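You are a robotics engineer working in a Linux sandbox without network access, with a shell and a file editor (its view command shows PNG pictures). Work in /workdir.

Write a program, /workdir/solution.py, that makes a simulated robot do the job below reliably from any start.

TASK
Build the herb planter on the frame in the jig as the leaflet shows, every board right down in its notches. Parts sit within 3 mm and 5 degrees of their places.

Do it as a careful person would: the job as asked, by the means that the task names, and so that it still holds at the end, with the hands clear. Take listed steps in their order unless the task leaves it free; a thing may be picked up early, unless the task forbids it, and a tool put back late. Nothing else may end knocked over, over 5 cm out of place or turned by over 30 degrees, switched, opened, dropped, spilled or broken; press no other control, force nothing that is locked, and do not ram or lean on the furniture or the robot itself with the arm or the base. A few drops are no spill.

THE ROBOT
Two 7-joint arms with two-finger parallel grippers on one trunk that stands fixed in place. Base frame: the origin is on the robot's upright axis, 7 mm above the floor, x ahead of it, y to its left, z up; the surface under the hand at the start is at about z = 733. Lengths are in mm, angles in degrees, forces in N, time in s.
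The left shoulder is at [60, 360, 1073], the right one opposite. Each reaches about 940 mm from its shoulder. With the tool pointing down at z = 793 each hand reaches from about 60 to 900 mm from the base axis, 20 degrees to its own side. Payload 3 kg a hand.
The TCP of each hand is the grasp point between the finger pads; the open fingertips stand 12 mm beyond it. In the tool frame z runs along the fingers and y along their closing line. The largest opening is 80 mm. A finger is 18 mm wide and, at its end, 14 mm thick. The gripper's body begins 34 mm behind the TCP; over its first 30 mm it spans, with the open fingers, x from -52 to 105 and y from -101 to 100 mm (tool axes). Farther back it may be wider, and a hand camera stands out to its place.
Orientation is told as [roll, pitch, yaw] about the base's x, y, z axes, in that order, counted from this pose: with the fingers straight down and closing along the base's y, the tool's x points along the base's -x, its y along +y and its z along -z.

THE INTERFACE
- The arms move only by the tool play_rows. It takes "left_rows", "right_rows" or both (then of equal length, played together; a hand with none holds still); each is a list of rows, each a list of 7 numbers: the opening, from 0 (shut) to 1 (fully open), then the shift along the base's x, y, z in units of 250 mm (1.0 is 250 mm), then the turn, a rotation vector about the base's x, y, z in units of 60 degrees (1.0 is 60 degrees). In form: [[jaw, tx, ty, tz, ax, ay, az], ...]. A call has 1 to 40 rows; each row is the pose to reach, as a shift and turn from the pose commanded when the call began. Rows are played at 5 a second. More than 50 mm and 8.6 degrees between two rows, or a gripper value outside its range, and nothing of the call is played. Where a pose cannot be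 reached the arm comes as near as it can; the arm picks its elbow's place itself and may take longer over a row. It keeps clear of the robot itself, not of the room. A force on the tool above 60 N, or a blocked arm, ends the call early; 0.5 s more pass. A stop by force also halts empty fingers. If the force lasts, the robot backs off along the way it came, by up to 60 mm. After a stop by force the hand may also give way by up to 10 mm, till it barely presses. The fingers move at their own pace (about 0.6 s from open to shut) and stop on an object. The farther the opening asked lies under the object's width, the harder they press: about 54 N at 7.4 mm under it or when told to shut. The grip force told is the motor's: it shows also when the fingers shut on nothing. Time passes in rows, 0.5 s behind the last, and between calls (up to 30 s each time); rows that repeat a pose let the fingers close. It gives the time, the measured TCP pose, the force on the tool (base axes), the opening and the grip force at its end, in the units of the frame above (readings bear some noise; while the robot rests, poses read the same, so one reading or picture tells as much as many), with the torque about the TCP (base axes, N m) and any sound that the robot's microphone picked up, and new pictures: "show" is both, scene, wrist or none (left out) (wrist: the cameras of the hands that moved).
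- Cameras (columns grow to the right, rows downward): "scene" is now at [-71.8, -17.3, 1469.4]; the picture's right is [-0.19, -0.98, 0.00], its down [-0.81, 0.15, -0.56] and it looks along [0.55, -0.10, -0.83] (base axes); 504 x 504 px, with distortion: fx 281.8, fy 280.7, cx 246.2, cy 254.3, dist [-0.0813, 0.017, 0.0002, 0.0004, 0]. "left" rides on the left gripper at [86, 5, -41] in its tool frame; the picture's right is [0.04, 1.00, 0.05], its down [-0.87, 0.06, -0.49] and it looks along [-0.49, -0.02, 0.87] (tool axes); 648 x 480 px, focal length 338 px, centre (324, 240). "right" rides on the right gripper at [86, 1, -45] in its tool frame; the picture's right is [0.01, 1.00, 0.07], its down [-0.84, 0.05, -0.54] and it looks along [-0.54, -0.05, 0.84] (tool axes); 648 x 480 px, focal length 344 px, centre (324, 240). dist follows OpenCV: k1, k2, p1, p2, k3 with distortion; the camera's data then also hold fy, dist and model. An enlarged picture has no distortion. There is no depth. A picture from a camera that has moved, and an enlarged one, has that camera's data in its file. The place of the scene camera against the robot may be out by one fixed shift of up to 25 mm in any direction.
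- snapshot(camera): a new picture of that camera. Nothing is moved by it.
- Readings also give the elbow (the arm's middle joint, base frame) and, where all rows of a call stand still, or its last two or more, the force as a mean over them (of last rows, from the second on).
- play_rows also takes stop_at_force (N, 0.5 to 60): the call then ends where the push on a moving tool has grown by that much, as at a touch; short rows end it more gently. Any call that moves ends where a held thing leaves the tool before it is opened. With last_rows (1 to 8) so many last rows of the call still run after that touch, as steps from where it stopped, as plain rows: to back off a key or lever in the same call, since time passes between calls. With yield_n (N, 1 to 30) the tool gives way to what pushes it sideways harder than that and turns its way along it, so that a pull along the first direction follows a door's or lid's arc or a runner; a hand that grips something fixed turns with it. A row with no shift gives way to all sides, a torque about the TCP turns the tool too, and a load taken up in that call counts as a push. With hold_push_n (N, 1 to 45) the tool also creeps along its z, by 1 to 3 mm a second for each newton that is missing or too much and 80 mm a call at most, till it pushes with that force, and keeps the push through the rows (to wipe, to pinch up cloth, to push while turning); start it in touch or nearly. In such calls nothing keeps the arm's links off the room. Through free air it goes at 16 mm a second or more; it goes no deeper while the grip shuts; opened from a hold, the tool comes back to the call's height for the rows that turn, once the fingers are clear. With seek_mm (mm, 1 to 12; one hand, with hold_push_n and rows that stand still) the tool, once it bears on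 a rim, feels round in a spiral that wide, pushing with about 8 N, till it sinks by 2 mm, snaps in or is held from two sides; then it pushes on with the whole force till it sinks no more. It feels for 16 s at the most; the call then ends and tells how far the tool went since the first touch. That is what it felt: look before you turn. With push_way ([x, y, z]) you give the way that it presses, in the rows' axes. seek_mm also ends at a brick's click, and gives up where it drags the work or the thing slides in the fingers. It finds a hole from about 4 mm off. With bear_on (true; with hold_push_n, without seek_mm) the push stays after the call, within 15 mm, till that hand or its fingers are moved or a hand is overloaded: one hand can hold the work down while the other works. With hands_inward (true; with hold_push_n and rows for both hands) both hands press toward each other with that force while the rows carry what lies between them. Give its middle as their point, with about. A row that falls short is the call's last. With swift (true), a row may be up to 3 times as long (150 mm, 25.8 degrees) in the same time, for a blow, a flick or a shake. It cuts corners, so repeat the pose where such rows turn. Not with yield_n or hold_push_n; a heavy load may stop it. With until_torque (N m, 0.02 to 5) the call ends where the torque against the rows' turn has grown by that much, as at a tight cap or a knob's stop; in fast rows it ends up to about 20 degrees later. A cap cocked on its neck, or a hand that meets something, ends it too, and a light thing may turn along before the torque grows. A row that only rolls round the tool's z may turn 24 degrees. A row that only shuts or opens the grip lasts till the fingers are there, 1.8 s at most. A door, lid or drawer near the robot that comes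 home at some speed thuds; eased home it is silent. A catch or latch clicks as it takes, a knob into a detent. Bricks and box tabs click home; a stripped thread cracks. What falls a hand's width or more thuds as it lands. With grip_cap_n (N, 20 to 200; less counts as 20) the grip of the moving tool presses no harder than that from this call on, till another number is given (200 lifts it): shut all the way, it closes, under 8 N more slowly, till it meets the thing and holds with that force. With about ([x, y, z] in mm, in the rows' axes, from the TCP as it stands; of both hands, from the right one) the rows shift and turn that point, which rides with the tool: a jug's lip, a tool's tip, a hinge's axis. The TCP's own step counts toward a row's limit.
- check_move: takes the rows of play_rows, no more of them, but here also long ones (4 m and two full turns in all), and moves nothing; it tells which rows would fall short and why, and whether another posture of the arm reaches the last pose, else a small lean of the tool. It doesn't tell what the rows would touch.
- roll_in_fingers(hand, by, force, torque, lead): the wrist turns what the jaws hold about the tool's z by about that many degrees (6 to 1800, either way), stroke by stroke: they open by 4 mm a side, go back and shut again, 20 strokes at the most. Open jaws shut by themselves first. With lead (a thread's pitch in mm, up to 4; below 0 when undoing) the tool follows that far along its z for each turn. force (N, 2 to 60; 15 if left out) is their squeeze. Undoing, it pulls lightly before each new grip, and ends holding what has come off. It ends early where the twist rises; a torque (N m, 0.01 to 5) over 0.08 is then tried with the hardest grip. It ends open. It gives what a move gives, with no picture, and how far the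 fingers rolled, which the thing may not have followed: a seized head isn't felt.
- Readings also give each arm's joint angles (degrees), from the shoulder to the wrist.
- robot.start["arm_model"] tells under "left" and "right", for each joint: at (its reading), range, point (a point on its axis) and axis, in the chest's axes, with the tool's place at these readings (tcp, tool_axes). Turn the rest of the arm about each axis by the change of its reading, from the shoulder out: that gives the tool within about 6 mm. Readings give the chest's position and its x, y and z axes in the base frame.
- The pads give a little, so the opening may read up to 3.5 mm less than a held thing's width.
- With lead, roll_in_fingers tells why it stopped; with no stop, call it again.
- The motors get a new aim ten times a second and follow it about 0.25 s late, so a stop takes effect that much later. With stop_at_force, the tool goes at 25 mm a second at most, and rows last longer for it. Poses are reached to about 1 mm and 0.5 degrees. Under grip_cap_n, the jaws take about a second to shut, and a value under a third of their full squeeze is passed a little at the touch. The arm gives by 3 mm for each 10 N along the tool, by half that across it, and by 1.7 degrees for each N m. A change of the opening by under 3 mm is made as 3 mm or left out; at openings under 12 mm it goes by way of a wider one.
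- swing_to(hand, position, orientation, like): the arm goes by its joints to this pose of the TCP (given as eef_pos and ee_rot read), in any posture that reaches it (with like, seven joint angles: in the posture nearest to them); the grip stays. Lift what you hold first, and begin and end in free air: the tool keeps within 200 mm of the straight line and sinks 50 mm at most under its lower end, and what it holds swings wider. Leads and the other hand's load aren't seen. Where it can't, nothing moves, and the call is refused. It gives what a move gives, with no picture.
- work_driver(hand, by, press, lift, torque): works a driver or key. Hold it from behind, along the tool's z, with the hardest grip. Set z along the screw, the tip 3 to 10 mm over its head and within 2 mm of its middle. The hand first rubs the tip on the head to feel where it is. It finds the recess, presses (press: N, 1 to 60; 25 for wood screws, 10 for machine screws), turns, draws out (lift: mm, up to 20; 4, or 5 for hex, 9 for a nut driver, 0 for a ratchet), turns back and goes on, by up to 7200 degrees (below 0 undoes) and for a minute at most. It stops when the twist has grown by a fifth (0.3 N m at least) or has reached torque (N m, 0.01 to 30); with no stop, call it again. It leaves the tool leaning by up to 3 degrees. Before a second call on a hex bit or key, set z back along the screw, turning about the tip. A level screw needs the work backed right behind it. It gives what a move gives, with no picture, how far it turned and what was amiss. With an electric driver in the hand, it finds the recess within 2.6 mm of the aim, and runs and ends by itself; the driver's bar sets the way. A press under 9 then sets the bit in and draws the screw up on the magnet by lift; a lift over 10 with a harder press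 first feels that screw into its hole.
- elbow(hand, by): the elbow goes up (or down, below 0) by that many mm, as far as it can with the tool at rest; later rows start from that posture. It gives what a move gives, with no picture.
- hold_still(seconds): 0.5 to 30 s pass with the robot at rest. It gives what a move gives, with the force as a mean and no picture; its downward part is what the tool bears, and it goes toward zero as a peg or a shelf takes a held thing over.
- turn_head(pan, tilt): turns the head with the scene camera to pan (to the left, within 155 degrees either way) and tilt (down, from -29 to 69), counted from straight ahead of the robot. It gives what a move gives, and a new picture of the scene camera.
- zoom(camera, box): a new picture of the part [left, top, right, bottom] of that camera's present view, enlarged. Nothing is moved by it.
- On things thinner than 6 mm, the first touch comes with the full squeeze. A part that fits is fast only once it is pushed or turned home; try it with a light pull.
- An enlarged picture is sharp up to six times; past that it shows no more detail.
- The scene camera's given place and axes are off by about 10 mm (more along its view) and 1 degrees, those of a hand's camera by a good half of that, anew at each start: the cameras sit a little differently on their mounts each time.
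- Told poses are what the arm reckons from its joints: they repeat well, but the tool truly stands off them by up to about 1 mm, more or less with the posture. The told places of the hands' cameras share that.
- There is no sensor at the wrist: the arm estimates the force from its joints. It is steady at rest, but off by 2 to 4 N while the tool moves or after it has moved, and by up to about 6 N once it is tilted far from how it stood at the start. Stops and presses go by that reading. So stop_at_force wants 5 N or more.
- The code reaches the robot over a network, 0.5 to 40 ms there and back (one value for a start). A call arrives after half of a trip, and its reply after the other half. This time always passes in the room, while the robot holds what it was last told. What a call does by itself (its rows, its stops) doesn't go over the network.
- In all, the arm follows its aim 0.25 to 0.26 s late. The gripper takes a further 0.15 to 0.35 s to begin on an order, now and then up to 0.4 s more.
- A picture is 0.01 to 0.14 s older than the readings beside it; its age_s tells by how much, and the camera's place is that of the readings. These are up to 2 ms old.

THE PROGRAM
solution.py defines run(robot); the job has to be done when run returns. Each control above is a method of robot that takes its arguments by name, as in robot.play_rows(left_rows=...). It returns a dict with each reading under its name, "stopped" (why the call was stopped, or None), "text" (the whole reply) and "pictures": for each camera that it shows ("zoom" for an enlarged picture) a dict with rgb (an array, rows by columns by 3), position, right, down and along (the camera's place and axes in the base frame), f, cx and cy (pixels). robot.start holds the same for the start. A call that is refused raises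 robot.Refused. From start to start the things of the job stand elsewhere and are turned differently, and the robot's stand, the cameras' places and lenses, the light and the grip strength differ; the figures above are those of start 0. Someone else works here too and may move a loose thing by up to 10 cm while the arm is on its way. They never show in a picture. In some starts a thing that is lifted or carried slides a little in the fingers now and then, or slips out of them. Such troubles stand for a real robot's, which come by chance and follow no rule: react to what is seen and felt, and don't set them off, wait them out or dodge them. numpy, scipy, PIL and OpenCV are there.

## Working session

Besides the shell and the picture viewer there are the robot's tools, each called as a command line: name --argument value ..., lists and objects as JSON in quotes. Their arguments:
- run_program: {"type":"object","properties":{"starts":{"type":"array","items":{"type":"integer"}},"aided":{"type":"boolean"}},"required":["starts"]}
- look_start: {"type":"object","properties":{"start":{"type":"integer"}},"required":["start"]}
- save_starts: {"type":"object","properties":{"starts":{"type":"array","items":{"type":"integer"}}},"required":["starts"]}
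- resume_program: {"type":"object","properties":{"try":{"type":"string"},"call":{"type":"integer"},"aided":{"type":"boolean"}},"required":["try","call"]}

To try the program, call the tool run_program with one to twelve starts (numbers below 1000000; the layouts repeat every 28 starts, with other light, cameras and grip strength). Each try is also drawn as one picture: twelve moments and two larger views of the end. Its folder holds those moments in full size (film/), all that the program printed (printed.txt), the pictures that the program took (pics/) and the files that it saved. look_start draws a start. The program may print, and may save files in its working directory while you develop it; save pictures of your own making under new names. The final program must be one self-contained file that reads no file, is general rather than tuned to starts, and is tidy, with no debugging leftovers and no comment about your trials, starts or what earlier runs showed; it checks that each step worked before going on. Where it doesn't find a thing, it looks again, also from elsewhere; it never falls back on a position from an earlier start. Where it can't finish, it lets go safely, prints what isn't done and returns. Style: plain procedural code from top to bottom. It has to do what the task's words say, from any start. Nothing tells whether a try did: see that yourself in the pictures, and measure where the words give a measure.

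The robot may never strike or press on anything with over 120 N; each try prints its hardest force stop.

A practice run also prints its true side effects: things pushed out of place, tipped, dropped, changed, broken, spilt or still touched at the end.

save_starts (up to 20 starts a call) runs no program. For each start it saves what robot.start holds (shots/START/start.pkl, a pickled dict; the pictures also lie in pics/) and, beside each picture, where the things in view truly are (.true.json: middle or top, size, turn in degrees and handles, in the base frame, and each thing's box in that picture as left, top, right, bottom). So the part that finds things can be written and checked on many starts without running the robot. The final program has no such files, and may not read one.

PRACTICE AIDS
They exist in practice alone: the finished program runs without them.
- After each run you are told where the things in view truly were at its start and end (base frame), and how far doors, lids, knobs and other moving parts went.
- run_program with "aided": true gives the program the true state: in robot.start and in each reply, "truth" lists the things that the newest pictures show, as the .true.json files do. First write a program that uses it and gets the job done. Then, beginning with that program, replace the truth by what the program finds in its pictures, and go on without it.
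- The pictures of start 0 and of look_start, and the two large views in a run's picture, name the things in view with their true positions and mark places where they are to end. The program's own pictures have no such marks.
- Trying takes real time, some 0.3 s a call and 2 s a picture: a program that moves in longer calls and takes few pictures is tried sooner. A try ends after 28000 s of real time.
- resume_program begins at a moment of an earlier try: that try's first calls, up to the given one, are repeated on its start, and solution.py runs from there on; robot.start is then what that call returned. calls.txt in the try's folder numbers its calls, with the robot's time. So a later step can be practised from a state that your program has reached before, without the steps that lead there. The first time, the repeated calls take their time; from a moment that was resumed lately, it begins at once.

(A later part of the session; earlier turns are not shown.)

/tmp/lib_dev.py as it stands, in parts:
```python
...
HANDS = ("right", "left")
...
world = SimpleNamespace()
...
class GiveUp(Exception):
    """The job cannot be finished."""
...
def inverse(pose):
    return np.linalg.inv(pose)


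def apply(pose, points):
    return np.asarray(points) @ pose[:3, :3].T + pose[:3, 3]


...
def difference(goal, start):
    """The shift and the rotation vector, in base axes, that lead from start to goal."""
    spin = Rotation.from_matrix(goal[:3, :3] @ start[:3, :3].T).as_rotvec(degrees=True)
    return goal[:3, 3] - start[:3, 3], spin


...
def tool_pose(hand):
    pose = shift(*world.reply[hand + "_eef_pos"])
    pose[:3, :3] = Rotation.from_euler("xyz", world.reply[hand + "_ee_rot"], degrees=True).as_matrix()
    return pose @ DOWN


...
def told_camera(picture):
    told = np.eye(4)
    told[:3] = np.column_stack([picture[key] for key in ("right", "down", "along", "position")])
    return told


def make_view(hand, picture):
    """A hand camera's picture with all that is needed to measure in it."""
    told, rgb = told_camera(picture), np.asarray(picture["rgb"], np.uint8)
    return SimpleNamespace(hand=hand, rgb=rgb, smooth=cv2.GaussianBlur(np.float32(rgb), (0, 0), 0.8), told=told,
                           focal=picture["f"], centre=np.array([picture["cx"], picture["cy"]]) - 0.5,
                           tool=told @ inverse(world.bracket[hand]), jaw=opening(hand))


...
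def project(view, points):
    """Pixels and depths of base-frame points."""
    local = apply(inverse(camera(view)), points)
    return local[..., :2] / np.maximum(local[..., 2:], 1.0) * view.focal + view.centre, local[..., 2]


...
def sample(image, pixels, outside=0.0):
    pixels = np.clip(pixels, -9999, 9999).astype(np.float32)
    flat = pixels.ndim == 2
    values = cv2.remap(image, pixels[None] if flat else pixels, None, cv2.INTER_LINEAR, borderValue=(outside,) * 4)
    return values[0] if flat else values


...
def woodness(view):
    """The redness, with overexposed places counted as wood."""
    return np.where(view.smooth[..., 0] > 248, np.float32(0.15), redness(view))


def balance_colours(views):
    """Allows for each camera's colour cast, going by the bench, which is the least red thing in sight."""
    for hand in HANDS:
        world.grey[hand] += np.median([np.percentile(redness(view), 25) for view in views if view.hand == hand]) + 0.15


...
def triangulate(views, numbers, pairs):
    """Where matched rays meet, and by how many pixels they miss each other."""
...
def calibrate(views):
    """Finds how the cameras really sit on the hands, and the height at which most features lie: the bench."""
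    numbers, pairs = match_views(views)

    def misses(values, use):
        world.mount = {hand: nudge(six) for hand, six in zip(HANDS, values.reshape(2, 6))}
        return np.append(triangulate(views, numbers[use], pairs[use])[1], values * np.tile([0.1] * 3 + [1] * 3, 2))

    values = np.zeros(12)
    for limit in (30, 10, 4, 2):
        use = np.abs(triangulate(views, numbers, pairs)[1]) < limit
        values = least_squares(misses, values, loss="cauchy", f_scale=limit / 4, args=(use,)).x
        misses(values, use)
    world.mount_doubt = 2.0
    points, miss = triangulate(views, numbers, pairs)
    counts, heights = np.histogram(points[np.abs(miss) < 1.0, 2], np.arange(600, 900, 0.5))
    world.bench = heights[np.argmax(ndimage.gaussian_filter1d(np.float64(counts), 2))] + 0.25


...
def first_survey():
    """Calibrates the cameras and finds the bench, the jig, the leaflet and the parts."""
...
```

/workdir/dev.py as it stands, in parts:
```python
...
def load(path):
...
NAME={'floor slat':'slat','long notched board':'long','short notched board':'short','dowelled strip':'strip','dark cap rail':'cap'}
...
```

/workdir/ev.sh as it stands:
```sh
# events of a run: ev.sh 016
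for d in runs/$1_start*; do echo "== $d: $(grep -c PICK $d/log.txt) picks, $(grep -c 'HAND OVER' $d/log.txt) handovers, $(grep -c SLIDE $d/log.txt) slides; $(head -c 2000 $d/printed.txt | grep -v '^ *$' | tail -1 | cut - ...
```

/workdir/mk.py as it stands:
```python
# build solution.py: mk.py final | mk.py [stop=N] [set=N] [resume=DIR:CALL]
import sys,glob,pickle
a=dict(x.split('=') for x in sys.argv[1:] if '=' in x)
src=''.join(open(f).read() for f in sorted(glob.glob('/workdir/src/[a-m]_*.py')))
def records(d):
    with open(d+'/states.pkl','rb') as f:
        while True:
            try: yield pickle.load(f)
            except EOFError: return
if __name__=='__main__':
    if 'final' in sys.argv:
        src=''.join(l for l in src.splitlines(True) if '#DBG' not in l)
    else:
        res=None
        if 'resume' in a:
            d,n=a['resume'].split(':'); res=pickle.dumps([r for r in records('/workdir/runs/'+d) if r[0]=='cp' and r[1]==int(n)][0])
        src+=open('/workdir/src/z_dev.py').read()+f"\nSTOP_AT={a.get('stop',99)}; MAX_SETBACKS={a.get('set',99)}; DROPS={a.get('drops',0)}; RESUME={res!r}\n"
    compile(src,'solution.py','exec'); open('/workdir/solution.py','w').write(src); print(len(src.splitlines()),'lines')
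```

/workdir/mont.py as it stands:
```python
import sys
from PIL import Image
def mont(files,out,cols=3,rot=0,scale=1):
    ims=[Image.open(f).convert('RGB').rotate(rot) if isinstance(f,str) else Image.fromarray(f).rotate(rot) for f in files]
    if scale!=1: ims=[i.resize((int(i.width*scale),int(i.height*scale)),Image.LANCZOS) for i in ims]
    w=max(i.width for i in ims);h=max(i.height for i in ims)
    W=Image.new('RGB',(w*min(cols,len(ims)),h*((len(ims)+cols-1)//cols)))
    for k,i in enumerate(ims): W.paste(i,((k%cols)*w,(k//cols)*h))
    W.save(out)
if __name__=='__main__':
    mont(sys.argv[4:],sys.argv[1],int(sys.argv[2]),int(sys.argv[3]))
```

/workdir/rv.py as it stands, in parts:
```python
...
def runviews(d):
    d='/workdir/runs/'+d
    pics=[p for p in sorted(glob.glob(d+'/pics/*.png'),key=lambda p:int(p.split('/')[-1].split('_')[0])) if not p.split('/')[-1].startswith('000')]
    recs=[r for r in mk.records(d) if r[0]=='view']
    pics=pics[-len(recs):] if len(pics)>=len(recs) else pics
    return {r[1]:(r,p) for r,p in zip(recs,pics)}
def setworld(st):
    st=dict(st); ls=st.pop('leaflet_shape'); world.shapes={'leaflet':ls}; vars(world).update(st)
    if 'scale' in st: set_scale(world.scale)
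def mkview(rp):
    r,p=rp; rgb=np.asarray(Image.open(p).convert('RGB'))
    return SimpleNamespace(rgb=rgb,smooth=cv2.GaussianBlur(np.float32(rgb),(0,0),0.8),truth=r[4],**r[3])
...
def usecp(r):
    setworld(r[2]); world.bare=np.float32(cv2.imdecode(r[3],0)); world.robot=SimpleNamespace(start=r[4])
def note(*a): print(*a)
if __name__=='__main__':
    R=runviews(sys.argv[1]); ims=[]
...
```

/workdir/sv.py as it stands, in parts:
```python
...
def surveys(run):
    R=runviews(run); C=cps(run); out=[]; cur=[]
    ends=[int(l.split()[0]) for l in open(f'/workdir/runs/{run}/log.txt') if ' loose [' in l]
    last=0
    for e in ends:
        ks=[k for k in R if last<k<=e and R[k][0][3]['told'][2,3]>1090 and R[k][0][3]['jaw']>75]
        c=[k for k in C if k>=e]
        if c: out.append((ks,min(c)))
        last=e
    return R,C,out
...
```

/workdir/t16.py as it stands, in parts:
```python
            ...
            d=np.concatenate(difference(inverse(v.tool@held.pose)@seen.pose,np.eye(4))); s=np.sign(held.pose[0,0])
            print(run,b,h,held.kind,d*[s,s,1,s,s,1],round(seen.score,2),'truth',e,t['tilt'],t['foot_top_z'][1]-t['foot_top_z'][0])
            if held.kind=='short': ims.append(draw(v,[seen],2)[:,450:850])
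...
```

```bash
cd /workdir; bash ev.sh 021 150 | grep -v WOUND
```

```text
== runs/021_start28: 26 picks, 3 handovers, 1 slides; The planter is built.
 53 72.8 loose [3, 6, 6, 2, 2] [0.79 0.79 0.79] 0.75 0
 440 663.2 SOUND ['heard: thud']
 440 663.2 STOP stopped in row 9 (right hand): the held thing left the tool
 440 663.2 SETBACK the right hand was stopped: stopped in row 9 (right hand): the held thing left the tool
 483 716.4 loose [0, 0, 0, 2, 2] [0.77 0.77 0.8 ] 0.75 15
 501 747.1 SWING [-37.9, -21.2, 60.8, 141.7, 78.4, 60.1, -26.2]
 519 774.8 SETBACK things are not where they were
 566 833.7 loose [0, 0, 0, 1, 2] [0.76 0.8 0.82] 0.75 16
 623 913.3 END 19
== runs/021_start37: 23 picks, 3 handovers, 1 slides; The planter is built.
 54 73.4 loose [3, 6, 6, 2, 2] [0.77 0.79 0.8 ] 0.75 0
 521 749.9 END 19
== runs/021_start39: 24 picks, 3 handovers, 1 slides; The planter is built.
 54 72.4 loose [3, 6, 6, 2, 2] [0.79 0.8 0.81] 0.8 0
 62 104.7 SETBACK things are not where they were
 109 161.6 loose [3, 6, 6, 2, 2] [0.76 0.76 0.77] 0.8 0
 435 624.1 SETBACK things are not where they were
 480 679.7 loose [0, 0, 1, 2, 2] [0.74 0.75 0.75] 0.8 14
 602 857.8 END 19
== runs/021_start40: 3 picks, 1 handovers, 1 slides; Not done: there is no free room on the bench; 19 parts are not fitted.
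 47 70.7 FALLEN long [777.27 406.34 753.91] [-0. -1. 0.] 0.82 221.92
 47 70.7 loose [3, 6, 6, 2, 2] [0.79 0.8 0.8 ] 0.72 0
 56 114.6 SETBACK things are not where they were
 101 172.5 FALLEN cap [ 816.33 -125.27 754.24] [ 0.01 -0.05 1. ] 0.65 96.6
 101 172.5 FALLEN short [ 540.59 -443.44 751.43] [-0. 1. 0.01] 0.77 205.99
 101 172.5 FALLEN long [777.46 405.82 755.4 ] [-0. 1. 0.03] 0.67 128.69
 101 172.5 FALLEN short [ 576.5 -493.88 762.91] [ 0. -0.01 1. ] 0.78 191.66
 101 172.5 loose [2, 6, 6, 2, 2] [0.62 0.65 0.66] 0.72 0
 159 286.7 END 0
== runs/021_start42: 10 picks, 0 handovers, 1 slides; Not done: dev stop; 18 parts are not fitted.
 53 77.5 loose [3, 6, 6, 2, 2] [0.7 0.78 0.8 ] 0.68 0
 58 106.2 SHORT [ 1.6 1.02 10.98] [-0.03 -0.46 0.3 ] [10.9, 71.1, 4.6, 57.4, -61.2, 36.6, -88.4] [692.91 34.64 43.13] 
 60 112.5 SHORT [ -1.91 -1.25 -11.4 ] [ 0.16 0.37 -0.15] [5.2, 56.2, 1.3, 78.3, -64.4, 28.2, -86.1] [642.41 27.52 39.11] 
 60 112.5 SETBACK the right hand was stopped: out of reach
 105 168.6 loose [3, 6, 6, 2, 2] [0.65 0.66 0.67] 0.68 0
 142 220.8 SETBACK the part does not go down
 196 290.9 FALLEN slat [ 486.06 -764.27 739.89] [0.02 0. 1. ] 0.8 41.04
 196 290.9 FALLEN long [ 417.48 -519.61 747.7 ] [ 0. -0. -1.] 0.58 87.0
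 196 290.9 loose [3, 6, 6, 2, 2] [0.58 0.62 0.62] 0.68 0
 244 376.5 SETBACK the part does not go down
 297 445.6 FALLEN slat [ 486.77 -764.26 739.2 ] [0.02 0. 1. ] 0.83 50.32
 297 445.6 loose [3, 6, 6, 2, 2] [0.61 0.65 0.65] 0.68 0
 334 511.9 SETBACK the part could not be gripped
 380 568.5 FALLEN slat [ 486.97 -764.61 739.58] [0.02 0. 1. ] 0.8 46.92
 380 568.5 loose [2, 6, 6, 2, 2] [0.63 0.64 0.66] 0.68 1
 400 610.7 SETBACK the part could not be gripped
 445 667.9 FALLEN slat [ 486.99 -763.82 740.28] [0.02 0.01 1. ] 0.77 37.97
 445 667.9 loose [2, 6, 6, 2, 2] [0.61 0.66 0.67] 0.68 1
 448 683.4 SETBACK things are not where they were
 495 741.3 FALLEN slat [ 486.82 -764.05 739.77] [0.02 0. 1. ] 0.8 47.24
 495 741.3 loose [2, 6, 6, 2, 2] [0.58 0.61 0.63] 0.68 1
 498 757.3 SETBACK things are not where they were
 500 763.4 END 1
== runs/021_start43: 21 picks, 1 handovers, 1 slides; The planter is built.
 53 71.5 loose [3, 6, 6, 2, 2] [0.72 0.77 0.79] 0.73 0
 469 681.2 END 19
== runs/021_start45: 0 picks, 0 handovers, 0 slides;   ret = ret.dtype.type(ret / rcount)
== runs/021_start46: 25 picks, 4 handovers, 1 slides; The planter is built.
 46 66.9 loose [3, 6, 6, 2, 2] [0.82 0.84 0.85] 0.79 0
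 55 100.6 SETBACK things are not where they were
 100 155.5 loose [3, 6, 6, 2, 2] [0.8 0.8 0.8] 0.79 0
 218 340.3 SWING [-99.7, 27.4, 131.9, 152.3, 41.1, 27.2, -2.9]
 598 888.3 END 19
== runs/021_start47: 0 picks, 0 handovers, 0 slides;   ret = ret.dtype.type(ret / rcount)
== runs/021_start66: 25 picks, 4 handovers, 0 slides; The planter is built.
 46 66.8 loose [3, 6, 6, 2, 2] [0.82 0.83 0.84] 0.82 0
 437 654.2 DETOUR [30.2, 65.5, 12.6, 34.3, -28.4, 91.6, -56.9] [719.46 86.39 906.11] [array([677.17, 54.31, 0.59]), array([772.94, 104.89, 148.78])]
 438 655.4 SHORT [ -1.01 -1.4 -50.6 ] [ 0.1 -0.08 0.16] [33.9, 65.6, 2.8, 29.3, -19.8, 95.1, -60.2] [730.04 99.99 16.95] 
 438 655.4 SWING [33.9, 65.6, 2.8, 29.3, -19.8, 95.1, -60.2]
 458 688.0 SOUND ['heard: thud']
 458 688.0 STOP stopped in row 10 (right hand): the held thing left the tool
 458 688.0 SETBACK the right hand was stopped: stopped in row 10 (right hand): the held thing left the tool
 503 742.7 loose [0, 0, 0, 1, 2] [0.86 0.87 0.87] 0.82 16
 521 772.9 SWING [-37.2, -19.6, 60.3, 141.3, 77.1, 59.0, -26.4]
 594 882.4 END 19
== runs/021_start72: 23 picks, 3 handovers, 1 slides; The planter is built.
 53 72.1 loose [3, 6, 6, 2, 2] [0.78 0.79 0.82] 0.79 0
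 504 739.7 END 19
== runs/021_start97: 11 picks, 0 handovers, 1 slides; Not done: dev stop; 17 parts are not fitted.
 45 66.7 loose [3, 6, 6, 2, 2] [0.82 0.82 0.85] 0.62 0
 70 132.4 SETBACK things are not where they were
 113 185.6 loose [3, 6, 6, 2, 2] [0.64 0.68 0.7 ] 0.62 0
 157 255.9 DETOUR [-4.5, 71.5, -7.0, 50.9, 42.0, 42.9, 107.8] [ 383.81 -366.65 805.56] [array([297.89, 9.9 , 45.47]), array([698.73, 41.74, 155.48])]
 158 257.7 SWING [-3.2, 52.0, -11.2, 54.1, 36.6, 58.0, 117.1]
 173 292.8 SHORT [ -0.09 -0.07 -26.8 ] [ 0.03 -0.16 -43.05] [-135.4, 56.3, 138.8, 172.2, -72.2, 62.3, -81.4] [165.95 23.14 138.2 ] 
 173 292.8 SWING [-135.4, 56.3, 138.8, 172.2, -72.2, 62.3, -81.4]
 177 303.0 SHORT [-5.1 56.03 17.24] [-0.15 0.79 8.6 ] [52.0, 52.8, 17.7, 74.7, -28.5, 54.0, -92.7] [704.57 59.44 -64.52] 
 177 303.0 SETBACK the left hand was stopped: out of reach
 178 303.8 SHORT [ 54.25 -533.1 -214.2 ] [ 5.75 -5.08 -83.95] [52.0, 52.7, 17.7, 74.8, -28.5, 54.0, -92.6] [304.29 64.3 -15.33] 
 178 303.8 SWING [52.0, 52.7, 17.7, 74.8, -28.5, 54.0, -92.6]
 224 359.3 loose [1, 6, 6, 2, 2] [0.7 0.7 0.72] 0.62 2
 226 376.7 SHORT [-5.83 59.04 19.04] [0.05 0.71 9.18] [53.7, 51.6, 15.1, 75.9, -25.9, 53.5, -93.3] [704.08 59.26 -64.54] 
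 226 376.7 SETBACK the left hand was stopped: out of reach
 227 377.4 SHORT [ 53.55 -530.47 -212.6 ] [ 5.92 -4.83 -83.76] [53.6, 51.6, 15.1, 75.8, -25.9, 53.5, -93.3] [304.06 64.4 -15.32] 
 227 377.4 SWING [53.6, 51.6, 15.1, 75.8, -25.9, 53.5, -93.3]
 271 431.6 FALLEN cap [ 356.91 -465.94 742.22] [0. 0.02 1. ] 0.76 132.61
 271 431.6 loose [1, 6, 6, 2, 2] [0.67 0.68 0.7 ] 0.62 2
 288 471.7 SHORT [-5.43 58.04 18.94] [-0.14 0.59 8.95] [54.7, 51.4, 13.6, 75.9, -24.7, 52.9, -93.9] [704.07 59.25 -64.54] 
 288 471.7 SETBACK the left hand was stopped: out of reach
 289 472.4 SHORT [ 53.55 -530.92 -213.1 ] [ 5.87 -5.02 -83.82] [54.7, 51.4, 13.6, 76.0, -24.8, 52.8, -93.8] [304.09 64.36 -15.3 ] 
 289 472.4 SWING [54.7, 51.4, 13.6, 76.0, -24.8, 52.8, -93.8]
 333 527.4 loose [1, 6, 6, 2, 2] [0.67 0.68 0.71] 0.62 2
 335 542.2 SHORT [-5.88 60.54 19.24] [-0.06 0.8 9.47] [54.6, 51.2, 13.6, 76.2, -24.5, 53.0, -93.5] [704.62 59.47 -64.44] 
 335 542.2 SETBACK the left hand was stopped: out of reach
 336 543.7 SHORT [ 53.55 -529.77 -212.2 ] [ 5.82 -4.81 -83.37] [54.6, 51.1, 13.6, 76.3, -24.5, 53.0, -93.5] [303.81 64.39 -15.26] 
 336 543.7 SWING [54.6, 51.1, 13.6, 76.3, -24.5, 53.0, -93.5]
 380 601.5 loose [1, 6, 6, 2, 2] [0.66 0.67 0.72] 0.62 2
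 383 617.9 SHORT [-4.81 56.8 17.44] [-0.13 0.49 8.85] [52.2, 52.4, 17.3, 75.2, -28.3, 53.8, -92.4] [704.13 59.28 -64.53] 
 383 617.9 SETBACK the left hand was stopped: out of reach
 384 619.4 SHORT [ 52.95 -533.08 -214.3 ] [ 5.86 -5.16 -83.9 ] [52.3, 52.4, 17.3, 75.2, -28.4, 53.7, -92.3] [304.33 64.35 -15.25] 
 384 619.4 SWING [52.3, 52.4, 17.3, 75.2, -28.4, 53.7, -92.3]
 428 673.6 loose [1, 6, 6, 2, 2] [0.69 0.7 0.71] 0.62 2
 430 689.9 SHORT [-5.33 58.64 19.34] [-0.07 1. 9.39] [53.5, 51.6, 15.3, 75.7, -25.7, 53.5, -93.3] [704.02 59.23 -64.56] 
 430 689.9 SETBACK the left hand was stopped: out of reach
 431 691.3 SHORT [ 52.65 -530.48 -212.8 ] [ 5.94 -4.93 -83.51] [53.7, 51.5, 15.1, 76.1, -26.0, 53.2, -92.9] [303.96 64.34 -15.33] 
 431 691.3 SWING [53.7, 51.5, 15.1, 76.1, -26.0, 53.2, -92.9]
 432 695.0 END 2
```

```bash
cd /workdir && ls runs | cut -c1-3 | uniq -c | tail -5; cat > fs.py <<'EOF'
# replay of the first survey: python fs.py RUN...
from rv import *
import dev
dev.note=note
def firstviews(run):
    R=runviews(run); ends=[int(l.split()[0]) for l in open(f'/workdir/runs/{run}/log.txt') if ' loose [' in l] or [999]
    ks=[k for k in R if k<=ends[0]]; setworld(R[ks[0]][0][2]); world.shapes={}; world.grey={h:0. for h in HANDS}
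    return [mkview(R[k]) for k in ks]
def truths(views):
    out=[]
    for v in views:
        for t in v.truth or []:
            if t['name'] in NAME and all(np.linalg.norm(np.subtract(t['centre'],u['centre']))>4 for u in out): out.append(t)
    return out
def six(m): return np.concatenate(difference(m,np.eye(4)))
def replay(run,verbose=True):
    V=firstviews(run); T=truths(V)
    tb=np.median([t['foot_top_z'][0] for t in T]); ts=np.median([t['size'][0] for t in T if 'long' in t['name']])/240
    def st(tag): print(f"  {tag:7s} bench {world.bench-tb:5.1f} scale {getattr(world,'scale',0)/ts:.3f}",*[six(world.mount[h]).round(1) for h in HANDS])
    q=[V[:16],[],V[16:]]; dev.sweep=lambda s:q.pop(0) if q else []
    oa,of=dev.adjust,dev.find_parts
    def adj(v,it):
        st('before'); print('   n',len(it),np.array([i.score for i in it[1:]])) if verbose else 0; oa(v,it); st('after')
        if len(it)<5: raise GiveUp('few')
    dev.adjust=adj; print('==',run)
    try:
        dev.first_survey()
        E=[min((p.pose[:3,3]-t['centre'] for p in world.loose if p.kind==NAME[t['name']]),key=np.linalg.norm) for t in T if 'strip' not in t['name']]
        print('  err max',np.abs(E).max(axis=0),'mean',np.mean(E,axis=0),len(world.fixed))
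    except GiveUp as e: print('  GIVEUP',e)
    dev.adjust=oa
    return V
if __name__=='__main__':
    for run in sys.argv[1:]: replay(run)
EOF
(python fs.py 021_start{45,40,97,66} > /tmp/a.txt 2>&1 &  python fs.py 021_start{47,42,43,46} > /tmp/b.txt 2>&1; wait); cat /tmp/a.txt /tmp/b.txt | sed -E 's/np.float64//g; s/  */ /g'
```

```text
      1 014
      6 015
     10 016
     12 017
     12 021
== 021_start45
 before bench 12.8 scale 0.944 [-5.7 2.6 5.6 0.1 0. 0.4] [-3.8 -2.4 5.7 -0.4 0.4 -0.2]
 n 2 [0.35]
 after bench 12.7 scale 0.947 [-5.4 2.4 5.5 0.1 0. 0.5] [-3. -2.3 5.5 -0.4 0.3 -0.3]
 GIVEUP few
== 021_start40
 before bench 1.8 scale 0.991 [-0.8 1.5 -5.6 0.2 -0. -0.1] [ 5.6 -0.7 -4.5 0.5 -0.6 -0.5]
 n 20 [0.55 0.52 0.65 0.67 0.78 0.68 0.62 0.73 0.63 0.73 0.79 0.72 0.73 0.75 0.57 0.71 0.79 0.77 0.64]
 after bench 1.2 scale 0.998 [-0.5 1.2 -3.9 0.2 -0. -0. ] [ 5.7 -0.2 -4.1 0.6 -0.6 -0.5]
FALLEN long [777.27 406.34 753.91] [-0. -1. 0.] 0.8217271147957363 221.92108753305456
loose [3, 6, 6, 2, 2] [0.79 0.8 0.8 ] 0.7162771191093991 0
 err max [1.27 1.5 1.05] mean [0.45 0.43 0.97] 3
== 021_start97
 before bench -0.2 scale 0.976 [-4.1 0.2 9. -0. -0.4 -0.1] [-3. 0. 1. -0.3 0.7 0.1]
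 n 21 [0.57 0.67 0.6 0.62 0.6 0.61 0.55 0.61 0.68 0.68 0.53 0.66 0.74 0.61 0.63 0.55 0.64 0.53 0.62 0.69]
 after bench -1.1 scale 0.998 [-3.1 0.8 8.2 -0.1 -0.5 -0. ] [-1.8 -0.3 -1.2 -0.4 0.6 0.3]
loose [3, 6, 6, 2, 2] [0.82 0.82 0.85] 0.6199845387558408 0
 err max [1.25 0.85 0.87] mean [-0.6 0.15 -0.74] 3
== 021_start66
 before bench -1.2 scale 0.995 [-3.9 2.9 0.1 0.1 -0.1 -0.2] [ 4.7 -3.8 4.9 -0.1 0.3 -0.5]
 n 21 [0.68 0.77 0.83 0.83 0.85 0.82 0.76 0.77 0.82 0.84 0.82 0.82 0.78 0.86 0.79 0.89 0.76 0.86 0.83 0.73]
 after bench -0.6 scale 1.001 [-3.9 3. -0.9 0. -0.1 -0.2] [ 5. -3.2 4.6 -0.1 0.3 -0.5]
loose [3, 6, 6, 2, 2] [0.82 0.83 0.84] 0.8217474772071744 0
 err max [1.42 1.14 0.34] mean [ 0.46 -0.38 -0.1 ] 3
== 021_start47
 before bench 12.2 scale 0.944 [-8. 3. -3.3 0.5 0.1 0. ] [ 2.6 -0.8 14.7 0.3 -0.2 -0.1]
 n 2 [0.36]
 after bench 14.0 scale 0.944 [-7.3 3. -5. 0.5 -0.1 0. ] [ 2.2 -0.9 14.2 0.2 -0.1 -0. ]
 GIVEUP few
== 021_start42
 before bench -4.8 scale 1.002 [-1.6 1.4 15. -0.3 -0.4 -0.2] [-5.9 -1.6 1.6 0.1 0.6 0.4]
 n 21 [0.68 0.55 0.86 0.81 0.62 0.59 0.56 0.58 0.76 0.57 0.7 0.83 0.87 0.89 0.76 0.66 0.69 0.68 0.66 0.68]
 after bench -5.3 scale 1.002 [-1.2 1.5 15. -0.2 -0.4 -0.2] [-4.5 -2.8 0.4 -0.1 0.4 0.4]
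loose [3, 6, 6, 2, 2] [0.7 0.78 0.8 ] 0.6767817511813176 0
 err max [1.93 2.84 5.58] mean [ 0.8 -0.55 -5.39] 3
== 021_start43
 before bench -0.8 scale 1.002 [ 0.9 -4.3 7.4 0.6 -0.2 -0.5] [ 0.2 -2.8 4.6 -0.3 0.1 -0.4]
 n 21 [0.67 0.71 0.75 0.74 0.76 0.81 0.66 0.77 0.73 0.81 0.73 0.74 0.73 0.83 0.74 0.73 0.62 0.7 0.66 0.69]
 after bench -1.0 scale 1.002 [ 1.3 -4.6 6.6 0.6 -0.2 -0.5] [-0.1 -1.9 4.8 -0.2 0.2 -0.4]
loose [3, 6, 6, 2, 2] [0.72 0.77 0.79] 0.7349039829426652 0
 err max [0.93 1.29 1.39] mean [-0.21 -0.38 -0.89] 3
== 021_start46
 before bench 0.8 scale 0.996 [-1.6 0. -0.5 -0.3 -0.5 0.5] [ 1.8 -7.3 -8.3 0.3 0.1 0. ]
 n 21 [0.64 0.81 0.79 0.79 0.83 0.81 0.75 0.83 0.85 0.74 0.76 0.79 0.78 0.77 0.79 0.83 0.75 0.76 0.8 0.64]
 after bench 0.6 scale 1.000 [-1.3 0.1 0.9 -0.2 -0.6 0.5] [ 2.2 -7.1 -8.5 0.4 0. 0. ]
loose [3, 6, 6, 2, 2] [0.82 0.84 0.85] 0.7917853656356214 0
 err max [0.98 0.39 0.15] mean [ 0.14 -0.07 0.11] 3
```

```bash
cd /workdir && cat > t24.py <<'EOF'
from fs import *
ims=[]
marks = [[(9, 42, 9.55), (9, 52, 9.55)], [(8, 49.85, -4), (8, 49.85, 8)]]
for run,h in (('021_start42','right'),('021_start42','left'),('021_start46','right'),('021_start40','right')):
    V=[v for v in firstviews(run) if v.hand==h][:8]; C=cps(run); usecp(C[min(C)])
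    med=np.uint8(np.median([v.rgb for v in V],axis=0)); v=V[0]; row=[]
    for side in(-1,1):
        c=project(v,apply(v.tool,[(5,46*side,0)]))[0][0].round().astype(int); k=3; r=75
        x0,y0=c[0]-r,max(c[1]-r,0)
        im=cv2.resize(np.uint8(255*(med[y0:y0+2*r,x0:x0+2*r]/255.)**.6),None,fx=k,fy=k,interpolation=cv2.INTER_CUBIC)
        for m in marks:
            p=(project(v,apply(v.tool,np.multiply(m,(1,side,1))))[0]-(x0,y0)+.5)*k-.5
            cv2.line(im,tuple(p[0].round().astype(int)),tuple(p[1].round().astype(int)),(255,0,0),1)
        row.append(im)
    ims.append(np.hstack(row))
Image.fromarray(np.vstack([np.hstack(ims[:2]),np.hstack(ims[2:])])).save('/tmp/v.png')
EOF
python t24.py
```

```text
Traceback (most recent call last):
  File "/workdir/t24.py", line 15, in <module>
    ims.append(np.hstack(row))
               ~~~~~~~~~^^^^^
ValueError: all the input array dimensions except for the concatenation axis must match exactly, but along dimension 0, the array at index 0 has size 144 and the array at index 1 has size 201
```

View /tmp/v.png

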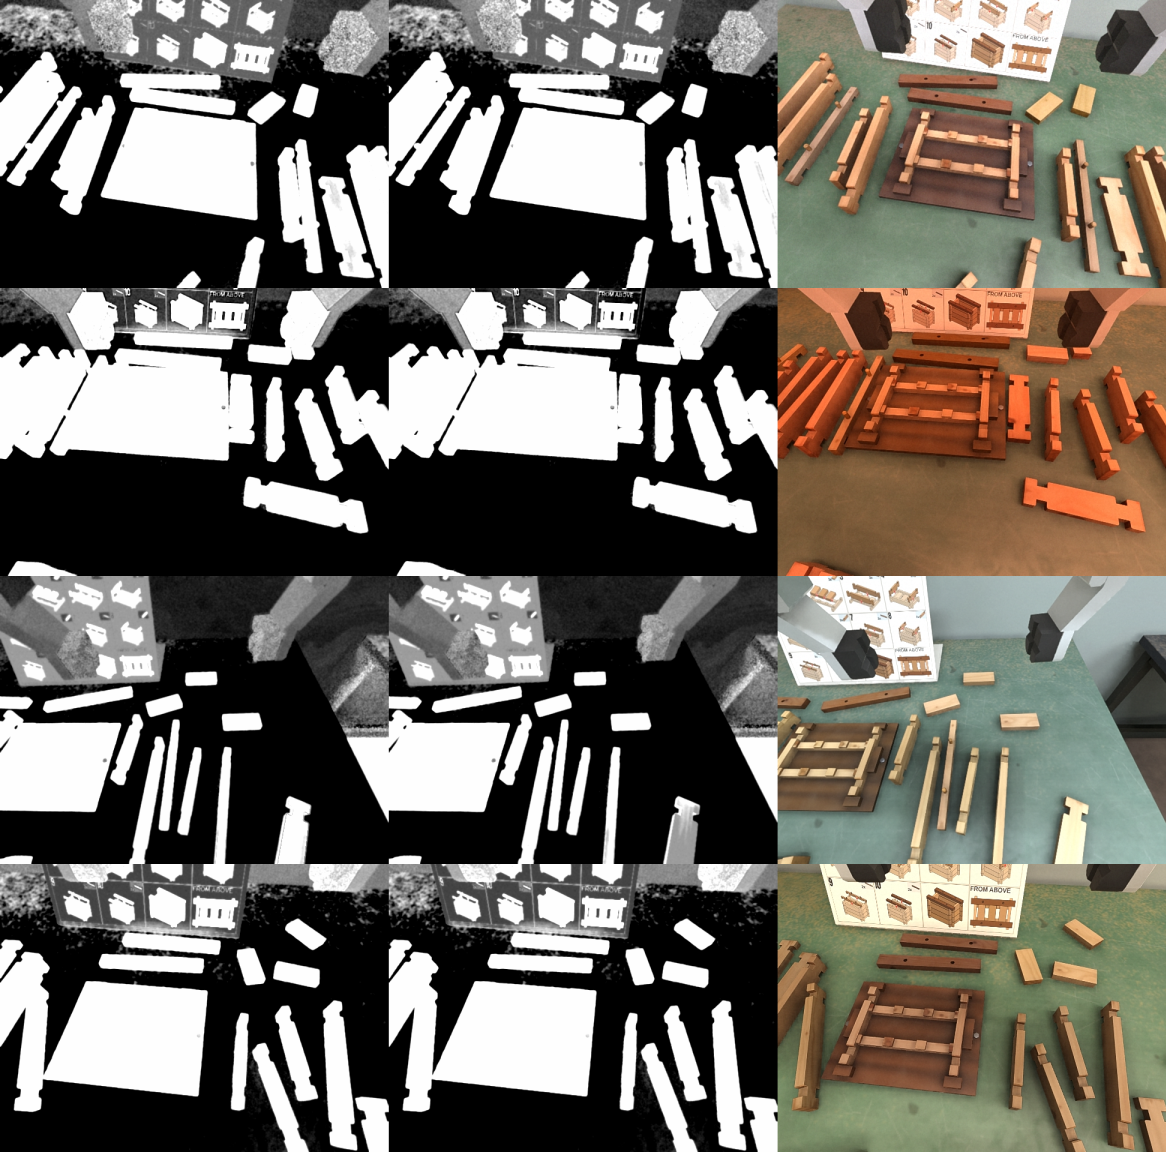

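```bash
cd /workdir && cat > t24.py <<'EOF'
from fs import *
import os
ims=[]
marks = [[(9, 42, 9.55), (9, 52, 9.55)], [(8, 49.85, -4), (8, 49.85, 8)]]
for run,h in (('021_start42','right'),('021_start42','left'),('021_start46','right'),('021_start40','right'),('021_start40','left'),('021_start97','right')):
    V=[v for v in firstviews(run) if v.hand==h][:8]; C=cps(run); usecp(C[min(C)])
    im=np.uint8(255*(np.median([v.rgb for v in V],axis=0)/255.)**.6); v=V[0]
    for side in(-1,1):
        for m in marks:
            p=project(v,apply(v.tool,np.multiply(m,(1,side,1))))[0]
            cv2.line(im,tuple(p[0].round().astype(int)),tuple(p[1].round().astype(int)),(255,0,0),1)
    ims.append(im[200:])
Image.fromarray(np.vstack([np.hstack(ims[i:i+2]) for i in(0,2,4)])).save('/tmp/v2.png')
o=[]
for s in sorted(map(int,os.listdir('shots'))):
    d=pickle.load(open(f'shots/{s}/start.pkl','rb')); world.reply=d; world.mount={h:np.eye(4) for h in HANDS}
    world.bracket={h:inverse(tool_pose(h))@told_camera(d['pictures'][h]) for h in HANDS}
    o.append([project(v:=make_view(h,d['pictures'][h]),apply(v.tool,[(9,47,9.5),(9,-47,9.5)]))[0][:,1].max() for h in HANDS])
print(np.percentile(o,[0,5,25,50,75,90,95,100]),(np.array(o)>470).mean(),(np.array(o)>470).all(axis=1).mean())
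EOF
python t24.py
```

```text
[338.19 348.97 369.16 391.49 411.03 431.72 439.62 457.38] 0.0 0.0
```

View /tmp/v2.png

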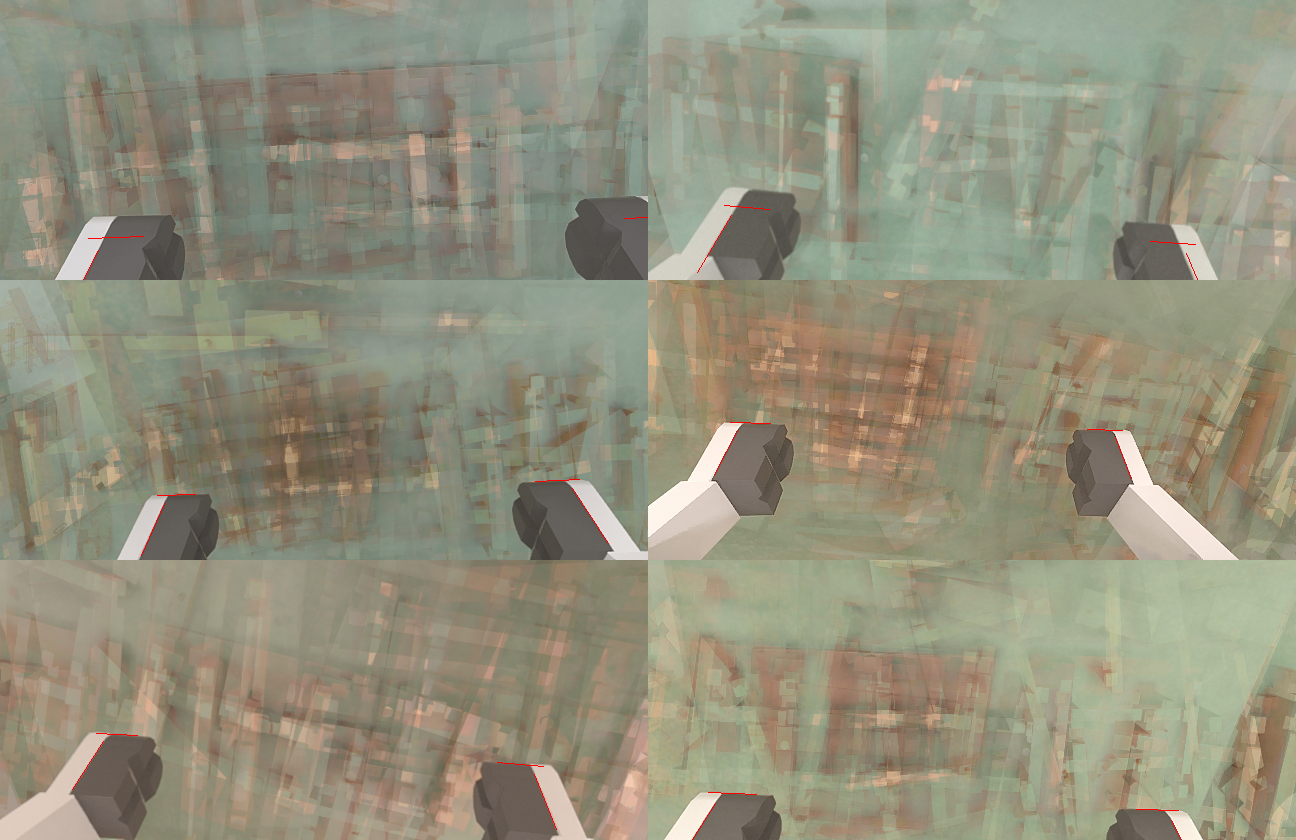

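```bash
cd /workdir && cat > t25.py <<'EOF'
from fs import *
for run in sys.argv[1:]:
    V=firstviews(run); T=truths(V); V=V[:16]; tb=np.median([t['foot_top_z'][0] for t in T])
    om=dev.match_views; n,p=om(V); dev.match_views=lambda v:(n,p); calibrate(V); dev.match_views=om; balance_colours(V)
    P,miss=triangulate(V,n,p); W=[cv2.dilate(woodness(v),np.ones((9,9))) for v in V]
    w=np.array([sample(W[a],(r[None,:2]/r[2]*V[a].focal+V[a].centre))[0] for a,r in zip(n[:,0],p[:,0])])
    ok=np.abs(miss)<1; z=P[:,2]-tb; b=np.arange(-9,46,6)
    print(run[4:],'all',np.histogram(z[ok],b)[0],'bare',np.histogram(z[ok&(w<0)],b)[0])
EOF
(python t25.py 021_start{45,40,97,66,28} > /tmp/a.txt 2>&1 &  python t25.py 021_start{47,42,43,46,37} > /tmp/b.txt 2>&1; wait); cat /tmp/a.txt /tmp/b.txt | sed -E 's/np.float64//g; s/  */ /g'
```

```text
start45 all [ 26 274 72 395 189 159 52 38 5] bare [ 20 223 14 5 3 1 1 0 0]
start40 all [ 16 647 144 215 190 91 84 49 32] bare [ 13 519 83 21 3 0 1 1 0]
start97 all [233 606 133 271 162 82 47 27 11] bare [147 463 22 12 1 0 1 0 0]
start66 all [ 79 734 60 178 140 94 35 43 15] bare [ 75 707 19 5 0 2 0 1 0]
start28 all [ 27 1080 45 106 162 80 84 29 93] bare [ 24 1057 24 1 1 0 1 1 0]
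start47 all [ 57 303 94 398 146 174 64 55 20] bare [ 47 237 17 5 3 2 0 1 0]
start42 all [1120 185 125 118 63 36 78 28 20] bare [841 117 4 1 1 2 0 0 1]
start43 all [ 164 1096 55 91 112 99 90 21 89] bare [ 93 741 2 1 0 1 0 0 0]
start46 all [ 21 2444 173 193 197 99 61 67 36] bare [ 20 1585 119 8 2 1 0 0 0]
start37 all [ 25 275 72 199 158 79 81 45 58] bare [ 11 143 31 2 3 0 0 0 0]
```

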